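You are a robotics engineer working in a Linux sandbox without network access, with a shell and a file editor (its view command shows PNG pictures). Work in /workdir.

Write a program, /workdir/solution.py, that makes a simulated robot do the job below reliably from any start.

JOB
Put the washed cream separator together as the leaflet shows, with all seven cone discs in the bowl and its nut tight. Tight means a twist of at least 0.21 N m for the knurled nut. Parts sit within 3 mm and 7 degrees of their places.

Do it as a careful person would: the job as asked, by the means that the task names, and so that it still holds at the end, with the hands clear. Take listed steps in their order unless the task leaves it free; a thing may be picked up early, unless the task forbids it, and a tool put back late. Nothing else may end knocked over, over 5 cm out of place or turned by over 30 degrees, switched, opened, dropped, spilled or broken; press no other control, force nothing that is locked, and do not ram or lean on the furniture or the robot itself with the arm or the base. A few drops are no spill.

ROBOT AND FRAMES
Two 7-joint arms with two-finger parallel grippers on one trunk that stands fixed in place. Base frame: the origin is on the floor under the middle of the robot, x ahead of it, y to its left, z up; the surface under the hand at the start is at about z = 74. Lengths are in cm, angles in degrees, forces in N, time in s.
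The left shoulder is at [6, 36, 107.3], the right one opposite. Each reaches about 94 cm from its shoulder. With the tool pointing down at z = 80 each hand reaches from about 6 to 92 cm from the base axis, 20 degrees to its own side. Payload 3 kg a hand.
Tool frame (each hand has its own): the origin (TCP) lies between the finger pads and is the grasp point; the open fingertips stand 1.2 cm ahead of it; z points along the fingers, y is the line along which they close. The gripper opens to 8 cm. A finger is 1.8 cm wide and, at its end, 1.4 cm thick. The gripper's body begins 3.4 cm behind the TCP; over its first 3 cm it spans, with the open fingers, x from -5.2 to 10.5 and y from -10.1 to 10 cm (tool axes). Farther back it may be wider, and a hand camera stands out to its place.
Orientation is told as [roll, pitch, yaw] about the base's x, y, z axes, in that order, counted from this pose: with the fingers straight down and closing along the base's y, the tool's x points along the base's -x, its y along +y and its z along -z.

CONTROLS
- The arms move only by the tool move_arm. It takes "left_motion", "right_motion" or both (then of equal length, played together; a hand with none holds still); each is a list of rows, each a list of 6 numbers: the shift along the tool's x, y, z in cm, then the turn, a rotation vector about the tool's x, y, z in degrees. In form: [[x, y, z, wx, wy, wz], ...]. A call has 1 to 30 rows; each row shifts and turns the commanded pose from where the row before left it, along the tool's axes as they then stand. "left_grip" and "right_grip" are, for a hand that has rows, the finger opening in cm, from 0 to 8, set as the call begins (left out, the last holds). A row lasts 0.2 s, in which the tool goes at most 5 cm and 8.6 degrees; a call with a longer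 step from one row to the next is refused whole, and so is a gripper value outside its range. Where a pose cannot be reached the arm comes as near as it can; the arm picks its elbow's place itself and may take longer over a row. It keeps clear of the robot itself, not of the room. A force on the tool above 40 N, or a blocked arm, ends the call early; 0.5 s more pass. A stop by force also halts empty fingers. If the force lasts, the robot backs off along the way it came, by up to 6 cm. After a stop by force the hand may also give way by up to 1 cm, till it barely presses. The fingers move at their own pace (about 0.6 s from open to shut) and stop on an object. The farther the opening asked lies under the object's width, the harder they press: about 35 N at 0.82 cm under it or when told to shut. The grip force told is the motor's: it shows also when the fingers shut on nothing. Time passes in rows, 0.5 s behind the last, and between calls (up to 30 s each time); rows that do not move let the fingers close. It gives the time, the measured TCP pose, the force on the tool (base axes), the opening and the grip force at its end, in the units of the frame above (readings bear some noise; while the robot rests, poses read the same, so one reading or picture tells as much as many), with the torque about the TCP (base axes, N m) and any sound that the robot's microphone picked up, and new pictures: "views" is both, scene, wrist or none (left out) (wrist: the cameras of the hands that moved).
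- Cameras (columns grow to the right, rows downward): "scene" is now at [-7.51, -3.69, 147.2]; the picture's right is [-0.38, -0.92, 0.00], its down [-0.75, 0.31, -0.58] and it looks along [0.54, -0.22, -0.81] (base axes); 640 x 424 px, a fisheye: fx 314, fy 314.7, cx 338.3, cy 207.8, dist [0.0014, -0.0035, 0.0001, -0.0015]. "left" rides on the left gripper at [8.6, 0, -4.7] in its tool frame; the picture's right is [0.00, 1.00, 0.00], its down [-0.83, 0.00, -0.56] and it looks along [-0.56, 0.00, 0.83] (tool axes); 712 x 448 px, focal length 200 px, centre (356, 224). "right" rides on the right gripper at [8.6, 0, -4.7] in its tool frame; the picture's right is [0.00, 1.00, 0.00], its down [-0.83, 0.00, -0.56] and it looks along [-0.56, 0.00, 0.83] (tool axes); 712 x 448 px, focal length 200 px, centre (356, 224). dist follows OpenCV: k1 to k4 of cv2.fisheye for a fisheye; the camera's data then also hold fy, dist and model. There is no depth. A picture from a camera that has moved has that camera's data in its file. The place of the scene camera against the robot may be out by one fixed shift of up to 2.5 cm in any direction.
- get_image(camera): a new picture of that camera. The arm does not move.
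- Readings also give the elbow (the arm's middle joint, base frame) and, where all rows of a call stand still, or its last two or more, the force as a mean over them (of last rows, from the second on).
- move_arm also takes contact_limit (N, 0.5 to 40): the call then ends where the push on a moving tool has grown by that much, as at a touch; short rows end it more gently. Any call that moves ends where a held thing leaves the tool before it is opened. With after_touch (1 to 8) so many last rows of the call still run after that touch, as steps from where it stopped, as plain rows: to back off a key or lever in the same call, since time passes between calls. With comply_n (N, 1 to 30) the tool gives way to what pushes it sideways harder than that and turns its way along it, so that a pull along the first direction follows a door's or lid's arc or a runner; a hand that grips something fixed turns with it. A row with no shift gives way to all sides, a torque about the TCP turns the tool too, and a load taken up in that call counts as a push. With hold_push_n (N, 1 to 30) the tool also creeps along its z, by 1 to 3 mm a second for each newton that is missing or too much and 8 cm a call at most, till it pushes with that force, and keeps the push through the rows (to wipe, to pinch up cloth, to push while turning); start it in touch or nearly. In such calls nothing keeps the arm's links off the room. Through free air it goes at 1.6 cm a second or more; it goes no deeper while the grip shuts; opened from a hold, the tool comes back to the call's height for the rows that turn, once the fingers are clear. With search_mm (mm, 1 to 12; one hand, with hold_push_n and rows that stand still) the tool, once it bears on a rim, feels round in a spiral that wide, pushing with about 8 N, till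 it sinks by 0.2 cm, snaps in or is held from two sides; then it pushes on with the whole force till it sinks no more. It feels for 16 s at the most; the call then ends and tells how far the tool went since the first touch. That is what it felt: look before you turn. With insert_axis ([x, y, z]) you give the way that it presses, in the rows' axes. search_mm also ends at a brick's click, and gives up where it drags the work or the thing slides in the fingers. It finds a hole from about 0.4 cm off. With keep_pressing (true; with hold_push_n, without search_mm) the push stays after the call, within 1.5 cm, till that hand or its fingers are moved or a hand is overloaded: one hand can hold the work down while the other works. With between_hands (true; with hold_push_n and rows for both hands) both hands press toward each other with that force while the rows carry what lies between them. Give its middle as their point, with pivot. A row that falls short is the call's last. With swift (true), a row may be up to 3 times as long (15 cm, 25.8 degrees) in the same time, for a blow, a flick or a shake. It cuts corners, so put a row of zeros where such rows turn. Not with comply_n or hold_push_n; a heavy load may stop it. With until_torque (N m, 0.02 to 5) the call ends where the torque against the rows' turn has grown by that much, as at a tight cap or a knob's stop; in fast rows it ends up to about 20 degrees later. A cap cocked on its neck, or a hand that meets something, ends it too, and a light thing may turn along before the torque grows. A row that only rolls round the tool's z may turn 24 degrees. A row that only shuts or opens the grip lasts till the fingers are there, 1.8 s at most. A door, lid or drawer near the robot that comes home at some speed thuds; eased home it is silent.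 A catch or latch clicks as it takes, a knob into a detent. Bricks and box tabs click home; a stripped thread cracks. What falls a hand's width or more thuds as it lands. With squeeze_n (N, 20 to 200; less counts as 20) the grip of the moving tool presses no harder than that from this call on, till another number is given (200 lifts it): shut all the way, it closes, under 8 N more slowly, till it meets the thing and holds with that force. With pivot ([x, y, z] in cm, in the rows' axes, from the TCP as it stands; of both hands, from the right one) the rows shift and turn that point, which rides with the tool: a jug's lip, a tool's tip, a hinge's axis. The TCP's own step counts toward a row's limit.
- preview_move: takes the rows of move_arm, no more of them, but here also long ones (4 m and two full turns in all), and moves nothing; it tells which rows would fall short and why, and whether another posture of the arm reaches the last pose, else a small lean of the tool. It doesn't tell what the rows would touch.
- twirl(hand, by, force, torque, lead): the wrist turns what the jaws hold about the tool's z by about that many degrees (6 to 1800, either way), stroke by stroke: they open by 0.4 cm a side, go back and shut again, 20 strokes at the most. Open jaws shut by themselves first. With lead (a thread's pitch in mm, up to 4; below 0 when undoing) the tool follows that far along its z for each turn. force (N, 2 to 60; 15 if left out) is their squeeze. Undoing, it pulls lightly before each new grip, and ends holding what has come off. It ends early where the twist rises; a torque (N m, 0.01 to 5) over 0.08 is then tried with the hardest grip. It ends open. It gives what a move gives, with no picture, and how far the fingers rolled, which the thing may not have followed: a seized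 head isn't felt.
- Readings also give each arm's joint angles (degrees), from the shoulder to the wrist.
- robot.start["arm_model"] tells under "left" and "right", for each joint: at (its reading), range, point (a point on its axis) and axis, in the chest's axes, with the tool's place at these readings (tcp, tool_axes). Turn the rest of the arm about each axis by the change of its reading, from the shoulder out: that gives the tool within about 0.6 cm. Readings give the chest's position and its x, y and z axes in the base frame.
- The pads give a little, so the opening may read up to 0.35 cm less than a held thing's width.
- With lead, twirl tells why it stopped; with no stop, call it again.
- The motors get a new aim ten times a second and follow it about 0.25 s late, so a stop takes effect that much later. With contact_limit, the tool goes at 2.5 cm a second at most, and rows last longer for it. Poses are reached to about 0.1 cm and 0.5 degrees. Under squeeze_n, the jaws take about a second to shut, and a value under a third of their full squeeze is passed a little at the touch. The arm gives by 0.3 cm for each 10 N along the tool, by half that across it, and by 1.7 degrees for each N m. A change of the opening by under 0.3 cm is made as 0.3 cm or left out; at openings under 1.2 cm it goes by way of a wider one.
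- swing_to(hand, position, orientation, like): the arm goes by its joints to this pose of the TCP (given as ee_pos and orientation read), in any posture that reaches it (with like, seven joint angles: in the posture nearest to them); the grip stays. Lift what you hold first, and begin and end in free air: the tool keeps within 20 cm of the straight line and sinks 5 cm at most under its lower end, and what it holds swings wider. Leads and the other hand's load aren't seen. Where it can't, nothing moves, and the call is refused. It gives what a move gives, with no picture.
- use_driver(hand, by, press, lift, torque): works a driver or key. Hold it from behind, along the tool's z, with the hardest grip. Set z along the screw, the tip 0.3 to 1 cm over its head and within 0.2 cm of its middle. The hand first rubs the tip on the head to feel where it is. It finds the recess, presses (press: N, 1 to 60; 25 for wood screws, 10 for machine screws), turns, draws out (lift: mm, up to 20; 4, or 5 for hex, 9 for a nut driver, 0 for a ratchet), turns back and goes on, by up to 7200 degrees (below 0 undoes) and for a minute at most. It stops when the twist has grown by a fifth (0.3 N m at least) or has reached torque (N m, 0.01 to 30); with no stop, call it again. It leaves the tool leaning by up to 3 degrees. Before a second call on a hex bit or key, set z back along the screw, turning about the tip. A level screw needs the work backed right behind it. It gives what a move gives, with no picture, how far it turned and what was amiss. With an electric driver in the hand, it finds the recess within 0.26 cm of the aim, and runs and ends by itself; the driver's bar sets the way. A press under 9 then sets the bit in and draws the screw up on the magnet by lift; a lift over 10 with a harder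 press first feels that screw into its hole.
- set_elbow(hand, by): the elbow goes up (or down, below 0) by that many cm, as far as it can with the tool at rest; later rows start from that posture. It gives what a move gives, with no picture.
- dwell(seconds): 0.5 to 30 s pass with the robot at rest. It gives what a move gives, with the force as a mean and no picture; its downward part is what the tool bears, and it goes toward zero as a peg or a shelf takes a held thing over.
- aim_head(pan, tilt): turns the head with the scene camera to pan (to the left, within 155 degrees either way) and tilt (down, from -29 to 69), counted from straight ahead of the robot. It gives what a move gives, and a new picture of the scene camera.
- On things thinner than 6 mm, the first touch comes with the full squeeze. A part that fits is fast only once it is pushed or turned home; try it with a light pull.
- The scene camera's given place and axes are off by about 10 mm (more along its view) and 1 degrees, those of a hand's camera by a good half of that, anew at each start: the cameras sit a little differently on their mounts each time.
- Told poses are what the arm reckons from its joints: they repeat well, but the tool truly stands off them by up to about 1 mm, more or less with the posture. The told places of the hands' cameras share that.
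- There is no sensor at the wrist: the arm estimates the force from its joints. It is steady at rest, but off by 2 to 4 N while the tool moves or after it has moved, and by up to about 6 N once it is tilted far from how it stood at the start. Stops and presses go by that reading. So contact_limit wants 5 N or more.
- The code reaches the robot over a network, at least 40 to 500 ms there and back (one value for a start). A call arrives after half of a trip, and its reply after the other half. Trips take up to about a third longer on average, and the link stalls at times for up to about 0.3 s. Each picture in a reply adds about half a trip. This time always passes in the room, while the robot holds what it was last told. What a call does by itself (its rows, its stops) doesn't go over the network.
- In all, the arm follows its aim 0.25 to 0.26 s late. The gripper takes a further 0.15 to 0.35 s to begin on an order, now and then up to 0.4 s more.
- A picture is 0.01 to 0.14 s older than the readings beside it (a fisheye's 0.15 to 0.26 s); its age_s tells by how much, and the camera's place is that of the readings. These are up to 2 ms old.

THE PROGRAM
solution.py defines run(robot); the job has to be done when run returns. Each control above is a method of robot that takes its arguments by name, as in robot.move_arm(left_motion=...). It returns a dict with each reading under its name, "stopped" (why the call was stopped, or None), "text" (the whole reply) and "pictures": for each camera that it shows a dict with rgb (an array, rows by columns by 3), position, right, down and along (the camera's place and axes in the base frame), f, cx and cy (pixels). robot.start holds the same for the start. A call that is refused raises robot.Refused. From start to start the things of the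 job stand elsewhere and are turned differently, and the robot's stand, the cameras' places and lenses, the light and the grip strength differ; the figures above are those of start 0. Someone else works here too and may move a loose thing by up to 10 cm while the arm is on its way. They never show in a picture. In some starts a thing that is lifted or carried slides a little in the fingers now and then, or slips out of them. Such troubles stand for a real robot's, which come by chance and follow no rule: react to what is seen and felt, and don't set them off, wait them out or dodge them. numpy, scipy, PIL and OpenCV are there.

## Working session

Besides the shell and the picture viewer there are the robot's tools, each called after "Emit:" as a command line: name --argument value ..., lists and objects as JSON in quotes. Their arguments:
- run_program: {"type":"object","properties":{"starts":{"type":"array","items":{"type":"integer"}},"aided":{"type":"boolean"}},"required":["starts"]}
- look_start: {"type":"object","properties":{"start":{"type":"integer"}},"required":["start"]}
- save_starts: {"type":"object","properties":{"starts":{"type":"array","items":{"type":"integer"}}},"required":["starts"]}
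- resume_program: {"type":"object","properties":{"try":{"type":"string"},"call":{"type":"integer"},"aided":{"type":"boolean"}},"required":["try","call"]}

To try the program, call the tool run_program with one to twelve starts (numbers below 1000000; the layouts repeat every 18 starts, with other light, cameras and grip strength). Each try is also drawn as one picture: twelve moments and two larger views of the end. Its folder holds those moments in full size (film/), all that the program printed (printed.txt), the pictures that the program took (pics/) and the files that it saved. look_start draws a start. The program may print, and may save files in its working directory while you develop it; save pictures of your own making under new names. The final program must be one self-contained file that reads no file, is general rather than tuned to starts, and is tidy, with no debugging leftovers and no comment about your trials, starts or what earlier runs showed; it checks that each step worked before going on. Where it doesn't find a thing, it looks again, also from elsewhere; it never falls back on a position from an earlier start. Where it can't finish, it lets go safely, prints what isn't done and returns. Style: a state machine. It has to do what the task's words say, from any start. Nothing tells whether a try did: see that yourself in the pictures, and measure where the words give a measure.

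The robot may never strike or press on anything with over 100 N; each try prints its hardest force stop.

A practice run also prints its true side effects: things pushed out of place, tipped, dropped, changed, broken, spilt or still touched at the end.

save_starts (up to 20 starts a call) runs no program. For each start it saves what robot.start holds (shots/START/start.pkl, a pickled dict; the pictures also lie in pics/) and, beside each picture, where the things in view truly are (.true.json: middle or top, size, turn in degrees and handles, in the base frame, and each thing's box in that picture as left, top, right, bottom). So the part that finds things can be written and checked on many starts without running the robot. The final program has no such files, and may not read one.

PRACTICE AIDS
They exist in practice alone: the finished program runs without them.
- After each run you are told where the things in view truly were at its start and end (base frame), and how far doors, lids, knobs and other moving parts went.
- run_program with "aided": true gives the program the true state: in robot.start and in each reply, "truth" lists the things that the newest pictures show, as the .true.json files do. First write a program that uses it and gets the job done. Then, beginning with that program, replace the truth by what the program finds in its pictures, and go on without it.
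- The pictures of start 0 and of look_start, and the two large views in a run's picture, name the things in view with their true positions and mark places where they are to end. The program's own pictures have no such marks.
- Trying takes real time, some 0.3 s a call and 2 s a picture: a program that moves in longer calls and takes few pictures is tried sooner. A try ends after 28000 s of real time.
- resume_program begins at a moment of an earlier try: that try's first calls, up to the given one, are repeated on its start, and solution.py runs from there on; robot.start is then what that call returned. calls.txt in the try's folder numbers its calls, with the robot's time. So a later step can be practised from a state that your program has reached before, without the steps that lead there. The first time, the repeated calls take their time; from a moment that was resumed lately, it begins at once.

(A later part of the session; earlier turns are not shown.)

Emit:
run_program --starts '[135,137,125,113,116,112,15,132,138,140,142,136]' --aided true

```text
start 135: the program ran to its end; ended at 543 s after 341 calls; force stops 0; side effects: none; picture: runs/065_start135/film.png
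truly, at the start (base frame, cm): bowl base middle [81.3, -21.2, 78.6], turned -37.0 degrees; rubber ring middle [80.3, -1.8, 76.1], turned -55.0 degrees; cone disc middle [56.2, 23.3, 77.0], turned -79.0 degrees; cone disc middle [57.6, 16.2, 77.0], turned -79.0 degrees; cone disc middle [58.9, 9.1, 77.0], turned -79.0 degrees; cone disc middle [60.3, 2.1, 77.0], turned -79.0 degrees; cone disc middle [48.7, 21.8, 77.0], turned -79.0 degrees; cone disc middle [50.1, 14.7, 77.0], turned -79.0 degrees; cone disc middle [51.5, 7.7, 77.0], turned -79.0 degrees; necked disc middle [52.8, 0.6, 77.4], turned -79.0 degrees; bowl hood middle [83.1, 22.2, 77.0], turned 96.0 degrees; milk spout middle [69.4, -36.1, 76.8], turned 91.0 degrees; cream spout middle [52.8, -34.5, 76.2], turned -48.0 degrees; float chamber middle [61.8, -58.8, 75.7], turned -145.0 degrees; float middle [57.2, -13.8, 74.8], turned 5.0 degrees; milk vat middle [85.7, -45.7, 77.1], turned -16.0 degrees
truly, at the end (base frame, cm): rubber ring middle [80.3, -1.8, 76.1], turned -55.0 degrees; cone disc middle [56.2, 23.3, 77.0], turned -79.0 degrees; cone disc middle [57.6, 16.2, 77.0], turned -79.0 degrees; cone disc middle [58.9, 9.1, 77.0], turned -79.0 degrees; cone disc middle [60.3, 2.1, 77.0], turned -79.0 degrees; cone disc middle [48.7, 21.8, 77.0], turned -79.0 degrees; cone disc middle [50.1, 14.7, 77.0], turned -79.0 degrees; cone disc middle [51.5, 7.7, 77.0], turned -79.0 degrees; necked disc middle [52.8, 0.6, 77.4], turned -79.0 degrees; bowl hood middle [83.1, 22.2, 77.0], turned 96.0 degrees; milk spout middle [64.2, -15.1, 82.7], turned 133.0 degrees; cream spout middle [64.2, -18.8, 87.1], turned -135.0 degrees; float chamber middle [66.0, -17.1, 90.3], turned -150.0 degrees; float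 middle [66.1, -17.2, 90.5], turned -69.0 degrees; milk vat middle [66.1, -17.0, 94.4], turned -69.0 degrees; vat stopper middle [66.1, -17.0, 96.0], turned 5.0 degrees
0.11 0.15 0.00 0.07 Traceback (most recent call last):
  File "solution.py", line 2341, in run
    try: Job(Recorder(robot)).run()
         ~~~~~~~~~~~~~~~~~~~~~~~~^^
  File "solution.py", line 1698, in run
    state = state()
  File "solution.py", line 2425, in _loop
    if trial(J): A.rise(J.hand,3); DEV['pending']=1; return J.review
       ~~~~~^^^
  File "solution.py", line 2395, in trial
    c=S['stop'][:3]; R=DEV['R']; pick=Pose(c+3.2*UP,R)
      ~^^^^^^^^
KeyError: 'stop'

 671 carry>lost#55 lost>find#57 judge>choose#75 R#222 #222

start 137: the program ran to its end; ended at 385 s after 208 calls; force stops 0; side effects: none; picture: runs/065_start137/film.png
truly, at the start (base frame, cm): bowl base middle [74.5, 10.5, 78.7], turned -148.0 degrees; rubber ring middle [74.7, 23.8, 76.1], turned -95.0 degrees; cone disc middle [61.7, 41.9, 77.0], turned -98.0 degrees; cone disc middle [60.7, 34.7, 77.0], turned -98.0 degrees; cone disc middle [59.8, 27.6, 77.0], turned -98.0 degrees; cone disc middle [58.8, 20.5, 77.0], turned -98.0 degrees; cone disc middle [54.2, 42.9, 77.0], turned -98.0 degrees; cone disc middle [53.2, 35.8, 77.0], turned -98.0 degrees; cone disc middle [52.2, 28.6, 77.0], turned -98.0 degrees; necked disc middle [51.2, 21.5, 77.4], turned -98.0 degrees; bowl hood middle [82.5, 41.9, 77.0], turned 151.0 degrees; milk spout middle [83.4, -5.0, 76.8], turned 85.0 degrees; cream spout middle [62.7, -19.2, 76.2], turned -144.0 degrees; float chamber middle [52.7, -44.0, 75.7], turned 124.0 degrees; float middle [53.8, 1.8, 74.8], turned 15.0 degrees; milk vat middle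 [74.7, -45.2, 77.1], turned -168.0 degrees
truly, at the end (base frame, cm): rubber ring middle [74.7, 23.8, 76.1], turned -95.0 degrees; cone disc middle [61.7, 41.9, 77.0], turned -98.0 degrees; cone disc middle [60.7, 34.7, 77.0], turned -98.0 degrees; cone disc middle [59.8, 27.6, 77.0], turned -98.0 degrees; cone disc middle [58.8, 20.5, 77.0], turned -98.0 degrees; cone disc middle [54.2, 42.9, 77.0], turned -98.0 degrees; cone disc middle [53.2, 35.8, 77.0], turned -98.0 degrees; cone disc middle [52.2, 28.6, 77.0], turned -98.0 degrees; necked disc middle [51.2, 21.5, 77.4], turned -98.0 degrees; bowl hood middle [82.5, 41.9, 77.0], turned 151.0 degrees; milk spout middle [64.3, 4.8, 82.7], turned 135.0 degrees; cream spout middle [64.3, 1.4, 87.1], turned -134.0 degrees; float chamber middle [66.0, 3.1, 90.3], turned 109.0 degrees; milk vat middle [66.0, 3.0, 94.4], turned -116.0 degrees; vat stopper middle [66.0, 3.0, 96.0], turned -117.0 degrees; knurled nut middle [52.4, 13.5, 74.6], turned 28.0 degrees
0.00 0.03 Traceback (most recent call last):
  File "solution.py", line 2341, in run
    try: Job(Recorder(robot)).run()
         ~~~~~~~~~~~~~~~~~~~~~~~~^^
  File "solution.py", line 1698, in run
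    state = state()
  File "solution.py", line 2425, in _loop
    if trial(J): A.rise(J.hand,3); DEV['pending']=1; return J.review
       ~~~~~^^^
  File "solution.py", line 2395, in trial
    c=S['stop'][:3]; R=DEV['R']; pick=Pose(c+3.2*UP,R)
      ~^^^^^^^^
KeyError: 'stop'

 525

start 125: the program ran to its end; ended at 490 s after 268 calls; force stops 0; side effects: none; picture: runs/065_start125/film.png
truly, at the start (base frame, cm): bowl base middle [73.8, 15.2, 78.6], turned 95.0 degrees; rubber ring middle [64.0, 15.7, 76.1], turned -90.0 degrees; cone disc middle [55.2, 33.8, 77.0], turned -92.0 degrees; cone disc middle [55.0, 26.6, 77.0], turned -92.0 degrees; cone disc middle [54.8, 19.5, 77.0], turned -92.0 degrees; cone disc middle [54.6, 12.3, 77.0], turned -92.0 degrees; cone disc middle [47.6, 34.1, 77.0], turned -92.0 degrees; cone disc middle [47.4, 26.9, 77.0], turned -92.0 degrees; cone disc middle [47.2, 19.7, 77.0], turned -92.0 degrees; necked disc middle [47.0, 12.5, 77.4], turned -92.0 degrees; bowl hood middle [83.3, 19.6, 77.0], turned 56.0 degrees; milk spout middle [68.2, -19.0, 76.8], turned -135.0 degrees; cream spout middle [45.4, -19.6, 76.2], turned 27.0 degrees; float chamber middle [44.3, -39.9, 75.7], turned -129.0 degrees; float middle [44.9, 2.3, 74.8], turned -100.0 degrees; milk vat middle [66.8, -49.5, 77.1], turned 65.0 degrees
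truly, at the end (base frame, cm): rubber ring middle [64.0, 15.7, 76.1], turned -90.0 degrees; cone disc middle [55.2, 33.8, 77.0], turned -92.0 degrees; cone disc middle [55.0, 26.6, 77.0], turned -92.0 degrees; cone disc middle [54.8, 19.5, 77.0], turned -92.0 degrees; cone disc middle [54.6, 12.3, 77.0], turned -92.0 degrees; cone disc middle [47.6, 34.1, 77.0], turned -92.0 degrees; cone disc middle [47.4, 26.9, 77.0], turned -92.0 degrees; cone disc middle [47.2, 19.7, 77.0], turned -92.0 degrees; necked disc middle [47.0, 12.5, 77.4], turned -92.0 degrees; bowl hood middle [83.3, 19.6, 77.0], turned 56.0 degrees; milk spout middle [54.3, -5.3, 82.7], turned 135.0 degrees; cream spout middle [54.2, -8.8, 87.1], turned -135.0 degrees; float chamber middle [56.0, -7.0, 90.3], turned -125.0 degrees; milk vat middle [55.9, -7.0, 94.4], turned 101.0 degrees; vat stopper middle [55.9, -7.0, 96.0], turned -113.0 degrees; knurled nut middle [73.9, -4.5, 74.6], turned -110.0 degrees
0.06 0.03 Traceback (most recent call last):
  File "solution.py", line 2341, in run
    try: Job(Recorder(robot)).run()
         ~~~~~~~~~~~~~~~~~~~~~~~~^^
  File "solution.py", line 1698, in run
    state = state()
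  File "solution.py", line 2425, in _loop
    if trial(J): A.rise(J.hand,3); DEV['pending']=1; return J.review
       ~~~~~^^^
  File "solution.py", line 2395, in trial
    c=S['stop'][:3]; R=DEV['R']; pick=Pose(c+3.2*UP,R)
      ~^^^^^^^^
KeyError: 'stop'

 592 carry>lost#143 lost>find#145 judge>choose#206

start 113: the program ran to its end; ended at 341 s after 195 calls; force stops 0; side effects: none; picture: runs/065_start113/film.png
truly, at the start (base frame, cm): bowl base middle [83.5, 7.4, 78.6], turned -4.0 degrees; rubber ring middle [74.2, 21.7, 76.1], turned -89.0 degrees; cone disc middle [61.6, 33.2, 77.0], turned -87.0 degrees; cone disc middle [62.0, 26.1, 77.0], turned -87.0 degrees; cone disc middle [62.4, 18.9, 77.0], turned -87.0 degrees; cone disc middle [62.8, 11.7, 77.0], turned -87.0 degrees; cone disc middle [54.0, 32.8, 77.0], turned -87.0 degrees; cone disc middle [54.4, 25.6, 77.0], turned -87.0 degrees; cone disc middle [54.8, 18.4, 77.0], turned -87.0 degrees; necked disc middle [55.2, 11.3, 77.4], turned -87.0 degrees; bowl hood middle [83.0, 41.9, 77.0], turned -72.0 degrees; milk spout middle [77.5, -13.3, 76.8], turned -107.0 degrees; cream spout middle [59.2, -26.1, 76.2], turned 81.0 degrees; float chamber middle [55.9, -42.9, 75.7], turned 74.0 degrees; float middle [47.8, -25.7, 74.8], turned 161.0 degrees; milk vat middle [75.0, -34.8, 77.1], turned -3.0 degrees
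truly, at the end (base frame, cm): rubber ring middle [74.1, 21.7, 76.1], turned -89.0 degrees; cone disc middle [61.6, 33.2, 77.0], turned -87.0 degrees; cone disc middle [62.0, 26.1, 77.0], turned -87.0 degrees; cone disc middle [62.4, 18.9, 77.0], turned -87.0 degrees; cone disc middle [62.8, 11.7, 77.0], turned -87.0 degrees; cone disc middle [54.0, 32.8, 77.0], turned -87.0 degrees; cone disc middle [54.4, 25.6, 77.0], turned -87.0 degrees; cone disc middle [54.8, 18.4, 77.0], turned -87.0 degrees; necked disc middle [55.2, 11.3, 77.4], turned -87.0 degrees; bowl hood middle [83.0, 41.9, 77.0], turned -72.0 degrees; milk spout middle [64.2, -0.3, 82.7], turned 135.0 degrees; cream spout middle [64.2, -4.0, 87.1], turned -135.0 degrees; float chamber middle [65.9, -2.1, 90.3], turned 36.0 degrees; milk vat middle [65.9, -2.1, 94.4], turned 26.0 degrees; vat stopper middle [65.9, -2.1, 96.0], turned -111.0 degrees; knurled nut middle [52.5, -12.5, 74.6], turned -95.0 degrees
0.03 0.07 Traceback (most recent call last):
  File "solution.py", line 2341, in run
    try: Job(Recorder(robot)).run()
         ~~~~~~~~~~~~~~~~~~~~~~~~^^
  File "solution.py", line 1698, in run
    state = state()
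  File "solution.py", line 2425, in _loop
    if trial(J): A.rise(J.hand,3); DEV['pending']=1; return J.review
       ~~~~~^^^
  File "solution.py", line 2395, in trial
    c=S['stop'][:3]; R=DEV['R']; pick=Pose(c+3.2*UP,R)
      ~^^^^^^^^
KeyError: 'stop'

 483 approach>find#55 judge>choose#73

start 116: the program ran to its end; ended at 322 s after 176 calls; force stops 0; side effects: none; picture: runs/065_start116/film.png
truly, at the start (base frame, cm): bowl base middle [89.7, 26.2, 78.6], turned 70.0 degrees; rubber ring middle [77.3, 22.7, 76.1], turned -106.0 degrees; cone disc middle [62.3, 36.6, 77.0], turned -92.0 degrees; cone disc middle [62.1, 29.4, 77.0], turned -92.0 degrees; cone disc middle [61.8, 22.2, 77.0], turned -92.0 degrees; cone disc middle [61.6, 15.0, 77.0], turned -92.0 degrees; cone disc middle [54.8, 36.9, 77.0], turned -92.0 degrees; cone disc middle [54.5, 29.7, 77.0], turned -92.0 degrees; cone disc middle [54.2, 22.5, 77.0], turned -92.0 degrees; necked disc middle [54.0, 15.3, 77.4], turned -92.0 degrees; bowl hood middle [87.5, 1.6, 77.0], turned -84.0 degrees; milk spout middle [75.9, -16.6, 76.8], turned 95.0 degrees; cream spout middle [58.4, -16.5, 76.2], turned -76.0 degrees; float chamber middle [61.1, -38.5, 75.7], turned -9.0 degrees; float middle [61.0, -2.4, 74.8], turned -133.0 degrees; milk vat middle [93.9, -36.2, 77.1], turned 162.0 degrees
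truly, at the end (base frame, cm): rubber ring middle [77.3, 22.7, 76.1], turned -106.0 degrees; cone disc middle [62.3, 36.6, 77.0], turned -92.0 degrees; cone disc middle [62.1, 29.4, 77.0], turned -92.0 degrees; cone disc middle [61.8, 22.2, 77.0], turned -92.0 degrees; cone disc middle [61.6, 15.0, 77.0], turned -92.0 degrees; cone disc middle [54.8, 36.9, 77.0], turned -92.0 degrees; cone disc middle [54.5, 29.7, 77.0], turned -92.0 degrees; cone disc middle [54.2, 22.5, 77.0], turned -92.0 degrees; necked disc middle [54.0, 15.3, 77.4], turned -92.0 degrees; milk spout middle [69.3, -0.2, 82.7], turned 135.0 degrees; cream spout middle [69.2, -3.9, 87.1], turned -135.0 degrees; float chamber middle [71.0, -2.0, 90.3], turned -62.0 degrees; milk vat middle [71.0, -1.9, 94.4], turned 128.0 degrees; vat stopper middle [71.0, -2.0, 96.0], turned -128.0 degrees; knurled nut middle [53.9, 2.5, 74.6], turned 38.0 degrees; small draining board middle [77.0, 21.6, 75.3], turned -106.0 degrees
0.04 0.11 Traceback (most recent call last):
  File "solution.py", line 2341, in run
    try: Job(Recorder(robot)).run()
         ~~~~~~~~~~~~~~~~~~~~~~~~^^
  File "solution.py", line 1698, in run
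    state = state()
  File "solution.py", line 2425, in _loop
    if trial(J): A.rise(J.hand,3); DEV['pending']=1; return J.review
       ~~~~~^^^
  File "solution.py", line 2395, in trial
    c=S['stop'][:3]; R=DEV['R']; pick=Pose(c+3.2*UP,R)
      ~^^^^^^^^
KeyError: 'stop'

 456

start 112: the program ran to its end; ended at 136 s after 73 calls; force stops 0; side effects: none; picture: runs/065_start112/film.png
truly, at the start (base frame, cm): bowl base middle [89.2, 16.4, 78.6], turned 88.0 degrees; rubber ring middle [78.7, 11.3, 76.1], turned -93.0 degrees; cone disc middle [63.3, 27.2, 77.0], turned -86.0 degrees; cone disc middle [63.8, 20.0, 77.0], turned -86.0 degrees; cone disc middle [64.3, 12.8, 77.0], turned -86.0 degrees; cone disc middle [64.8, 5.7, 77.0], turned -86.0 degrees; cone disc middle [55.7, 26.7, 77.0], turned -86.0 degrees; cone disc middle [56.2, 19.5, 77.0], turned -86.0 degrees; cone disc middle [56.7, 12.3, 77.0], turned -86.0 degrees; necked disc middle [57.2, 5.2, 77.4], turned -86.0 degrees; bowl hood middle [81.7, 30.7, 77.0], turned 152.0 degrees; milk spout middle [75.4, -25.4, 76.8], turned -92.0 degrees; cream spout middle [59.9, -33.1, 76.2], turned -71.0 degrees; float chamber middle [62.2, -60.7, 75.7], turned -135.0 degrees; float middle [78.0, -12.8, 74.8], turned 82.0 degrees; milk vat middle [83.7, -48.0, 77.1], turned 178.0 degrees
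truly, at the end (base frame, cm): bowl base middle [96.7, 16.8, 78.6], turned 87.0 degrees; rubber ring middle [78.7, 11.3, 76.1], turned -93.0 degrees; cone disc middle [63.3, 27.2, 77.0], turned -86.0 degrees; cone disc middle [63.8, 20.0, 77.0], turned -86.0 degrees; cone disc middle [64.3, 12.8, 77.0], turned -86.0 degrees; cone disc middle [64.8, 5.7, 77.0], turned -86.0 degrees; cone disc middle [55.7, 26.7, 77.0], turned -86.0 degrees; cone disc middle [56.2, 19.5, 77.0], turned -86.0 degrees; cone disc middle [56.7, 12.3, 77.0], turned -86.0 degrees; necked disc middle [57.2, 5.2, 77.4], turned -86.0 degrees; bowl hood middle [81.7, 30.7, 77.0], turned 152.0 degrees; milk spout middle [75.4, -25.4, 76.8], turned -92.0 degrees; cream spout middle [59.9, -33.1, 76.2], turned -71.0 degrees; float chamber middle [62.2, -60.7, 75.7], turned -135.0 degrees; float middle [78.0, -12.8, 74.8], turned 82.0 degrees; milk vat middle [83.7, -48.0, 77.1], turned 178.0 degrees
Stopped: there is no way to take the bowl base. Not done: bowl base, milk spout, cream spout, float chamber, float, milk vat, stopper.
 235 approach>find#37 judge>choose#55 choose>find#55 judge>choose#73

start 15: the program ran to its end; ended at 298 s after 180 calls; force stops 0; side effects: none; picture: runs/065_start15/film.png
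truly, at the start (base frame, cm): bowl base middle [66.3, -2.8, 78.6], turned 75.0 degrees; rubber ring middle [58.9, 7.4, 76.1], turned -90.0 degrees; cone disc middle [41.5, 23.2, 77.0], turned -70.0 degrees; cone disc middle [43.9, 16.5, 77.0], turned -70.0 degrees; cone disc middle [46.4, 9.7, 77.0], turned -70.0 degrees; cone disc middle [48.8, 2.9, 77.0], turned -70.0 degrees; cone disc middle [34.3, 20.7, 77.0], turned -70.0 degrees; cone disc middle [36.8, 13.9, 77.0], turned -70.0 degrees; cone disc middle [39.2, 7.1, 77.0], turned -70.0 degrees; necked disc middle [41.6, 0.3, 77.4], turned -70.0 degrees; bowl hood middle [76.5, 21.4, 77.0], turned 67.0 degrees; milk spout middle [55.6, -40.8, 76.8], turned -165.0 degrees; cream spout middle [39.1, -37.6, 76.2], turned -86.0 degrees; float chamber middle [40.4, -62.3, 75.7], turned 76.0 degrees; float middle [35.4, -9.0, 74.8], turned 130.0 degrees; milk vat middle [64.1, -61.8, 77.1], turned -22.0 degrees
truly, at the end (base frame, cm): bowl base middle [51.0, -17.0, 84.6], turned 88.0 degrees; rubber ring middle [58.9, 7.4, 76.1], turned -90.0 degrees; cone disc middle [41.5, 23.2, 77.0], turned -70.0 degrees; cone disc middle [43.9, 16.5, 77.0], turned -70.0 degrees; cone disc middle [46.4, 9.7, 77.0], turned -70.0 degrees; cone disc middle [48.8, 2.9, 77.0], turned -70.0 degrees; cone disc middle [34.3, 20.7, 77.0], turned -70.0 degrees; cone disc middle [36.8, 13.9, 77.0], turned -70.0 degrees; cone disc middle [39.2, 7.1, 77.0], turned -70.0 degrees; necked disc middle [41.6, 0.3, 77.4], turned -70.0 degrees; bowl hood middle [76.5, 21.4, 77.0], turned 67.0 degrees; milk spout middle [49.2, -15.3, 82.7], turned 135.0 degrees; cream spout middle [49.1, -18.8, 87.1], turned -135.0 degrees; float chamber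 middle [51.0, -17.0, 90.3], turned 164.0 degrees; float middle [51.0, -17.1, 90.5], turned 130.0 degrees; milk vat middle [50.9, -17.1, 94.4], turned 30.0 degrees
0.04 0.00 Traceback (most recent call last):
  File "solution.py", line 2341, in run
    try: Job(Recorder(robot)).run()
         ~~~~~~~~~~~~~~~~~~~~~~~~^^
  File "solution.py", line 1698, in run
    state = state()
  File "solution.py", line 2425, in _loop
    if trial(J): A.rise(J.hand,3); DEV['pending']=1; return J.review
       ~~~~~^^^
  File "solution.py", line 2395, in trial
    c=S['stop'][:3]; R=DEV['R']; pick=Pose(c+3.2*UP,R)
      ~^^^^^^^^
KeyError: 'stop'

 451

start 132: the program ran to its end; ended at 420 s after 211 calls; force stops 0; side effects: none; picture: runs/065_start132/film.png
truly, at the start (base frame, cm): bowl base middle [87.8, 4.2, 78.6], turned -47.0 degrees; rubber ring middle [81.1, 28.7, 76.1], turned -91.0 degrees; cone disc middle [66.3, 37.5, 77.0], turned -80.0 degrees; cone disc middle [67.5, 30.5, 77.0], turned -80.0 degrees; cone disc middle [68.8, 23.4, 77.0], turned -80.0 degrees; cone disc middle [70.1, 16.3, 77.0], turned -80.0 degrees; cone disc middle [58.8, 36.2, 77.0], turned -80.0 degrees; cone disc middle [60.1, 29.1, 77.0], turned -80.0 degrees; cone disc middle [61.3, 22.0, 77.0], turned -80.0 degrees; necked disc middle [62.6, 14.9, 77.4], turned -80.0 degrees; bowl hood middle [90.9, 52.9, 77.0], turned 61.0 degrees; milk spout middle [77.8, -13.6, 76.8], turned -142.0 degrees; cream spout middle [59.4, -4.0, 76.2], turned 91.0 degrees; float chamber middle [64.6, -41.0, 75.7], turned -178.0 degrees; float middle [59.5, -22.2, 74.8], turned -152.0 degrees; milk vat middle [84.2, -36.0, 77.1], turned 100.0 degrees
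truly, at the end (base frame, cm): rubber ring middle [81.1, 28.7, 76.1], turned -91.0 degrees; cone disc middle [66.3, 37.5, 77.0], turned -80.0 degrees; cone disc middle [67.5, 30.5, 77.0], turned -80.0 degrees; cone disc middle [68.8, 23.4, 77.0], turned -80.0 degrees; cone disc middle [70.1, 16.3, 77.0], turned -80.0 degrees; cone disc middle [58.8, 36.2, 77.0], turned -80.0 degrees; cone disc middle [60.1, 29.1, 77.0], turned -80.0 degrees; cone disc middle [61.3, 22.0, 77.0], turned -80.0 degrees; necked disc middle [62.6, 14.9, 77.4], turned -80.0 degrees; bowl hood middle [90.9, 52.9, 77.0], turned 61.0 degrees; milk spout middle [69.2, 4.7, 82.7], turned 135.0 degrees; cream spout middle [69.2, 1.2, 87.1], turned -136.0 degrees; float chamber middle [70.9, 3.0, 90.3], turned 123.0 degrees; milk vat middle [70.9, 3.0, 94.4], turned 141.0 degrees; vat stopper middle [70.9, 3.0, 96.0], turned -120.0 degrees; knurled nut middle [53.5, 7.4, 74.6], turned 100.0 degrees
0.06 0.04 Traceback (most recent call last):
  File "solution.py", line 2341, in run
    try: Job(Recorder(robot)).run()
         ~~~~~~~~~~~~~~~~~~~~~~~~^^
  File "solution.py", line 1698, in run
    state = state()
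  File "solution.py", line 2425, in _loop
    if trial(J): A.rise(J.hand,3); DEV['pending']=1; return J.review
       ~~~~~^^^
  File "solution.py", line 2395, in trial
    c=S['stop'][:3]; R=DEV['R']; pick=Pose(c+3.2*UP,R)
      ~^^^^^^^^
KeyError: 'stop'

 528

start 138: the program ran to its end; ended at 289 s after 179 calls; force stops 0; side effects: none; picture: runs/065_start138/film.png
truly, at the start (base frame, cm): bowl base middle [77.7, -7.2, 79.6], turned -24.0 degrees; rubber ring middle [75.5, 3.3, 76.1], turned -96.0 degrees; cone disc middle [55.5, 18.8, 77.0], turned -88.0 degrees; cone disc middle [55.8, 11.6, 77.0], turned -88.0 degrees; cone disc middle [56.0, 4.4, 77.0], turned -88.0 degrees; cone disc middle [56.3, -2.8, 77.0], turned -88.0 degrees; cone disc middle [47.9, 18.5, 77.0], turned -88.0 degrees; cone disc middle [48.2, 11.3, 77.0], turned -88.0 degrees; cone disc middle [48.4, 4.1, 77.0], turned -88.0 degrees; necked disc middle [48.7, -3.1, 77.4], turned -88.0 degrees; bowl hood middle [71.8, 20.9, 77.0], turned -173.0 degrees; milk spout middle [75.7, -28.8, 76.8], turned 100.0 degrees; cream spout middle [50.1, -41.5, 76.2], turned 127.0 degrees; float chamber middle [50.6, -64.6, 75.7], turned -6.0 degrees; float middle [44.3, -23.3, 74.8], turned -4.0 degrees; milk vat middle [81.5, -52.6, 77.1], turned -148.0 degrees
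truly, at the end (base frame, cm): rubber ring middle [75.5, 3.3, 76.1], turned -96.0 degrees; cone disc middle [55.5, 18.8, 77.0], turned -88.0 degrees; cone disc middle [55.8, 11.6, 77.0], turned -88.0 degrees; cone disc middle [56.0, 4.4, 77.0], turned -88.0 degrees; cone disc middle [56.3, -2.8, 77.0], turned -88.0 degrees; cone disc middle [47.9, 18.5, 77.0], turned -88.0 degrees; cone disc middle [48.2, 11.3, 77.0], turned -88.0 degrees; cone disc middle [48.4, 4.1, 77.0], turned -88.0 degrees; necked disc middle [48.7, -3.1, 77.4], turned -88.0 degrees; bowl hood middle [71.8, 20.9, 77.0], turned -173.0 degrees; milk spout middle [59.2, -15.3, 82.7], turned 135.0 degrees; cream spout middle [59.4, -18.8, 87.1], turned -136.0 degrees; float chamber middle [61.1, -17.0, 90.3], turned -19.0 degrees; milk vat middle [61.1, -17.0, 94.4], turned -71.0 degrees; vat stopper middle [61.1, -17.1, 96.0], turned -118.0 degrees; knurled nut middle [63.6, -30.1, 74.6], turned -34.0 degrees
0.03 0.03 Traceback (most recent call last):
  File "solution.py", line 2341, in run
    try: Job(Recorder(robot)).run()
         ~~~~~~~~~~~~~~~~~~~~~~~~^^
  File "solution.py", line 1698, in run
    state = state()
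  File "solution.py", line 2425, in _loop
    if trial(J): A.rise(J.hand,3); DEV['pending']=1; return J.review
       ~~~~~^^^
  File "solution.py", line 2395, in trial
    c=S['stop'][:3]; R=DEV['R']; pick=Pose(c+3.2*UP,R)
      ~^^^^^^^^
KeyError: 'stop'

 454

start 140: the program ran to its end; ended at 364 s after 203 calls; force stops 0; side effects: none; picture: runs/065_start140/film.png
truly, at the start (base frame, cm): bowl base middle [78.0, 28.1, 78.6], turned -117.0 degrees; rubber ring middle [64.0, 10.7, 76.1], turned -90.0 degrees; cone disc middle [54.6, 19.9, 77.0], turned -96.0 degrees; cone disc middle [53.8, 12.7, 77.0], turned -96.0 degrees; cone disc middle [53.0, 5.6, 77.0], turned -96.0 degrees; cone disc middle [52.2, -1.6, 77.0], turned -96.0 degrees; cone disc middle [47.0, 20.7, 77.0], turned -96.0 degrees; cone disc middle [46.2, 13.6, 77.0], turned -96.0 degrees; cone disc middle [45.5, 6.4, 77.0], turned -96.0 degrees; necked disc middle [44.7, -0.8, 77.4], turned -96.0 degrees; bowl hood middle [72.9, 12.4, 77.0], turned 87.0 degrees; milk spout middle [68.2, -24.5, 76.8], turned 6.0 degrees; cream spout middle [45.8, -24.4, 76.2], turned 2.0 degrees; float chamber middle [42.8, -42.7, 75.7], turned 89.0 degrees; float middle [44.5, -13.8, 74.8], turned 163.0 degrees; milk vat middle [77.8, -44.3, 77.1], turned -80.0 degrees
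truly, at the end (base frame, cm): rubber ring middle [64.0, 10.7, 76.1], turned -90.0 degrees; cone disc middle [54.6, 19.9, 77.0], turned -96.0 degrees; cone disc middle [53.8, 12.7, 77.0], turned -96.0 degrees; cone disc middle [53.0, 5.6, 77.0], turned -96.0 degrees; cone disc middle [52.2, -1.6, 77.0], turned -96.0 degrees; cone disc middle [47.0, 20.7, 77.0], turned -96.0 degrees; cone disc middle [46.2, 13.6, 77.0], turned -96.0 degrees; cone disc middle [45.5, 6.4, 77.0], turned -96.0 degrees; necked disc middle [44.7, -0.8, 77.4], turned -96.0 degrees; bowl hood middle [72.9, 12.4, 77.0], turned 87.0 degrees; milk spout middle [54.2, -10.2, 82.7], turned 135.0 degrees; cream spout middle [54.2, -13.8, 87.1], turned -135.0 degrees; float chamber middle [55.9, -11.9, 90.3], turned 98.0 degrees; milk vat middle [55.9, -11.9, 94.4], turned -49.0 degrees; vat stopper middle [55.9, -11.9, 96.0], turned -120.0 degrees; knurled nut middle [36.2, -1.4, 74.6], turned 113.0 degrees
0.03 0.03 Traceback (most recent call last):
  File "solution.py", line 2341, in run
    try: Job(Recorder(robot)).run()
         ~~~~~~~~~~~~~~~~~~~~~~~~^^
  File "solution.py", line 1698, in run
    state = state()
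  File "solution.py", line 2425, in _loop
    if trial(J): A.rise(J.hand,3); DEV['pending']=1; return J.review
       ~~~~~^^^
  File "solution.py", line 2395, in trial
    c=S['stop'][:3]; R=DEV['R']; pick=Pose(c+3.2*UP,R)
      ~^^^^^^^^
KeyError: 'stop'

 510

start 142: the program ran to its end; ended at 372 s after 183 calls; force stops 0; side effects: none; picture: runs/065_start142/film.png
truly, at the start (base frame, cm): bowl base middle [73.6, 13.8, 78.7], turned -7.0 degrees; rubber ring middle [62.9, 15.5, 76.1], turned -93.0 degrees; cone disc middle [46.7, 26.6, 77.0], turned -72.0 degrees; cone disc middle [48.8, 19.7, 77.0], turned -72.0 degrees; cone disc middle [51.0, 12.9, 77.0], turned -72.0 degrees; cone disc middle [53.2, 6.0, 77.0], turned -72.0 degrees; cone disc middle [39.4, 24.3, 77.0], turned -72.0 degrees; cone disc middle [41.6, 17.4, 77.0], turned -72.0 degrees; cone disc middle [43.8, 10.6, 77.0], turned -72.0 degrees; necked disc middle [45.9, 3.7, 77.4], turned -72.0 degrees; bowl hood middle [73.6, 34.1, 77.0], turned -141.0 degrees; milk spout middle [57.0, -23.2, 76.8], turned -94.0 degrees; cream spout middle [43.5, -22.7, 76.2], turned -95.0 degrees; float chamber middle [41.4, -45.2, 75.7], turned 150.0 degrees; float middle [71.1, -3.6, 74.8], turned -20.0 degrees; milk vat middle [59.4, -44.5, 77.1], turned -81.0 degrees
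truly, at the end (base frame, cm): rubber ring middle [62.9, 15.5, 76.1], turned -93.0 degrees; cone disc middle [46.7, 26.6, 77.0], turned -72.0 degrees; cone disc middle [48.8, 19.7, 77.0], turned -72.0 degrees; cone disc middle [51.0, 12.9, 77.0], turned -72.0 degrees; cone disc middle [53.2, 6.0, 77.0], turned -72.0 degrees; cone disc middle [39.4, 24.3, 77.0], turned -72.0 degrees; cone disc middle [41.6, 17.4, 77.0], turned -72.0 degrees; cone disc middle [43.8, 10.6, 77.0], turned -72.0 degrees; necked disc middle [45.9, 3.7, 77.4], turned -72.0 degrees; bowl hood middle [73.6, 34.1, 77.0], turned -141.0 degrees; milk spout middle [54.3, -5.2, 82.7], turned 135.0 degrees; cream spout middle [54.3, -8.7, 87.1], turned -135.0 degrees; float chamber middle [56.0, -6.9, 90.3], turned 168.0 degrees; milk vat middle [55.9, -7.0, 94.4], turned -102.0 degrees; vat stopper middle [55.9, -7.0, 96.0], turned -115.0 degrees; knurled nut middle [72.8, 9.5, 74.6], turned -127.0 degrees
0.07 0.04 Traceback (most recent call last):
  File "solution.py", line 2341, in run
    try: Job(Recorder(robot)).run()
         ~~~~~~~~~~~~~~~~~~~~~~~~^^
  File "solution.py", line 1698, in run
    state = state()
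  File "solution.py", line 2425, in _loop
    if trial(J): A.rise(J.hand,3); DEV['pending']=1; return J.review
       ~~~~~^^^
  File "solution.py", line 2395, in trial
    c=S['stop'][:3]; R=DEV['R']; pick=Pose(c+3.2*UP,R)
      ~^^^^^^^^
KeyError: 'stop'

 520

start 136: the program ran to its end; ended at 323 s after 186 calls; force stops 0; side effects: none; picture: runs/065_start136/film.png
truly, at the start (base frame, cm): bowl base middle [66.6, -8.2, 78.6], turned -89.0 degrees; rubber ring middle [62.3, 18.6, 76.1], turned -95.0 degrees; cone disc middle [46.1, 29.2, 77.0], turned -90.0 degrees; cone disc middle [46.1, 22.0, 77.0], turned -90.0 degrees; cone disc middle [46.0, 14.8, 77.0], turned -90.0 degrees; cone disc middle [46.0, 7.6, 77.0], turned -90.0 degrees; cone disc middle [38.5, 29.3, 77.0], turned -90.0 degrees; cone disc middle [38.5, 22.1, 77.0], turned -90.0 degrees; cone disc middle [38.4, 14.9, 77.0], turned -90.0 degrees; necked disc middle [38.4, 7.7, 77.4], turned -90.0 degrees; bowl hood middle [50.5, 38.7, 77.0], turned 66.0 degrees; milk spout middle [66.1, -27.3, 76.8], turned -70.0 degrees; cream spout middle [45.3, -28.2, 76.2], turned -116.0 degrees; float chamber middle [34.7, -45.5, 75.7], turned -4.0 degrees; float middle [38.5, -11.1, 74.8], turned 87.0 degrees; milk vat middle [52.9, -49.1, 77.1], turned 152.0 degrees
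truly, at the end (base frame, cm): rubber ring middle [62.3, 18.6, 76.1], turned -95.0 degrees; cone disc middle [46.1, 29.2, 77.0], turned -90.0 degrees; cone disc middle [46.1, 22.0, 77.0], turned -90.0 degrees; cone disc middle [46.0, 14.8, 77.0], turned -90.0 degrees; cone disc middle [46.0, 7.6, 77.0], turned -90.0 degrees; cone disc middle [38.5, 29.3, 77.0], turned -90.0 degrees; cone disc middle [38.5, 22.1, 77.0], turned -90.0 degrees; cone disc middle [38.4, 14.9, 77.0], turned -90.0 degrees; necked disc middle [38.4, 7.7, 77.4], turned -90.0 degrees; bowl hood middle [50.5, 38.7, 77.0], turned 66.0 degrees; milk spout middle [49.3, -5.3, 82.7], turned 135.0 degrees; cream spout middle [49.3, -8.7, 87.1], turned -135.0 degrees; float chamber middle [51.0, -7.0, 90.3], turned 27.0 degrees; milk vat middle [51.0, -7.0, 94.4], turned 124.0 degrees; vat stopper middle [51.0, -7.0, 96.0], turned -133.0 degrees; knurled nut middle [31.6, 18.8, 74.6], turned 27.0 degrees
0.04 0.07 Traceback (most recent call last):
  File "solution.py", line 2341, in run
    try: Job(Recorder(robot)).run()
         ~~~~~~~~~~~~~~~~~~~~~~~~^^
  File "solution.py", line 1698, in run
    state = state()
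  File "solution.py", line 2425, in _loop
    if trial(J): A.rise(J.hand,3); DEV['pending']=1; return J.review
       ~~~~~^^^
  File "solution.py", line 2395, in trial
    c=S['stop'][:3]; R=DEV['R']; pick=Pose(c+3.2*UP,R)
      ~^^^^^^^^
KeyError: 'stop'

 465
```

```bash
cd /workdir && ls && wc -l src/*.py && cat build.sh
```

```text
build.sh
dev
pics
runs
shots
solution.py
src
start0
tab.py
   128 src/a_geometry.py
   196 src/b_shapes.py
   331 src/c_vision.py
   396 src/d_scene.py
   376 src/e_plan.py
   210 src/f_arms.py
   635 src/g_job.py
  2272 total
#!/bin/bash
cd /workdir; cat src/[a-z]_*.py > solution.py; [ "$1" = final ] || cat dev/hook.py $2 >> solution.py; python3 -c "import solution"
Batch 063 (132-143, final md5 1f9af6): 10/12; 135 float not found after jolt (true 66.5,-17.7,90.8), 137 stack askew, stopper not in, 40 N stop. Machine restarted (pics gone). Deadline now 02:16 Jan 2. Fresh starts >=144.
```

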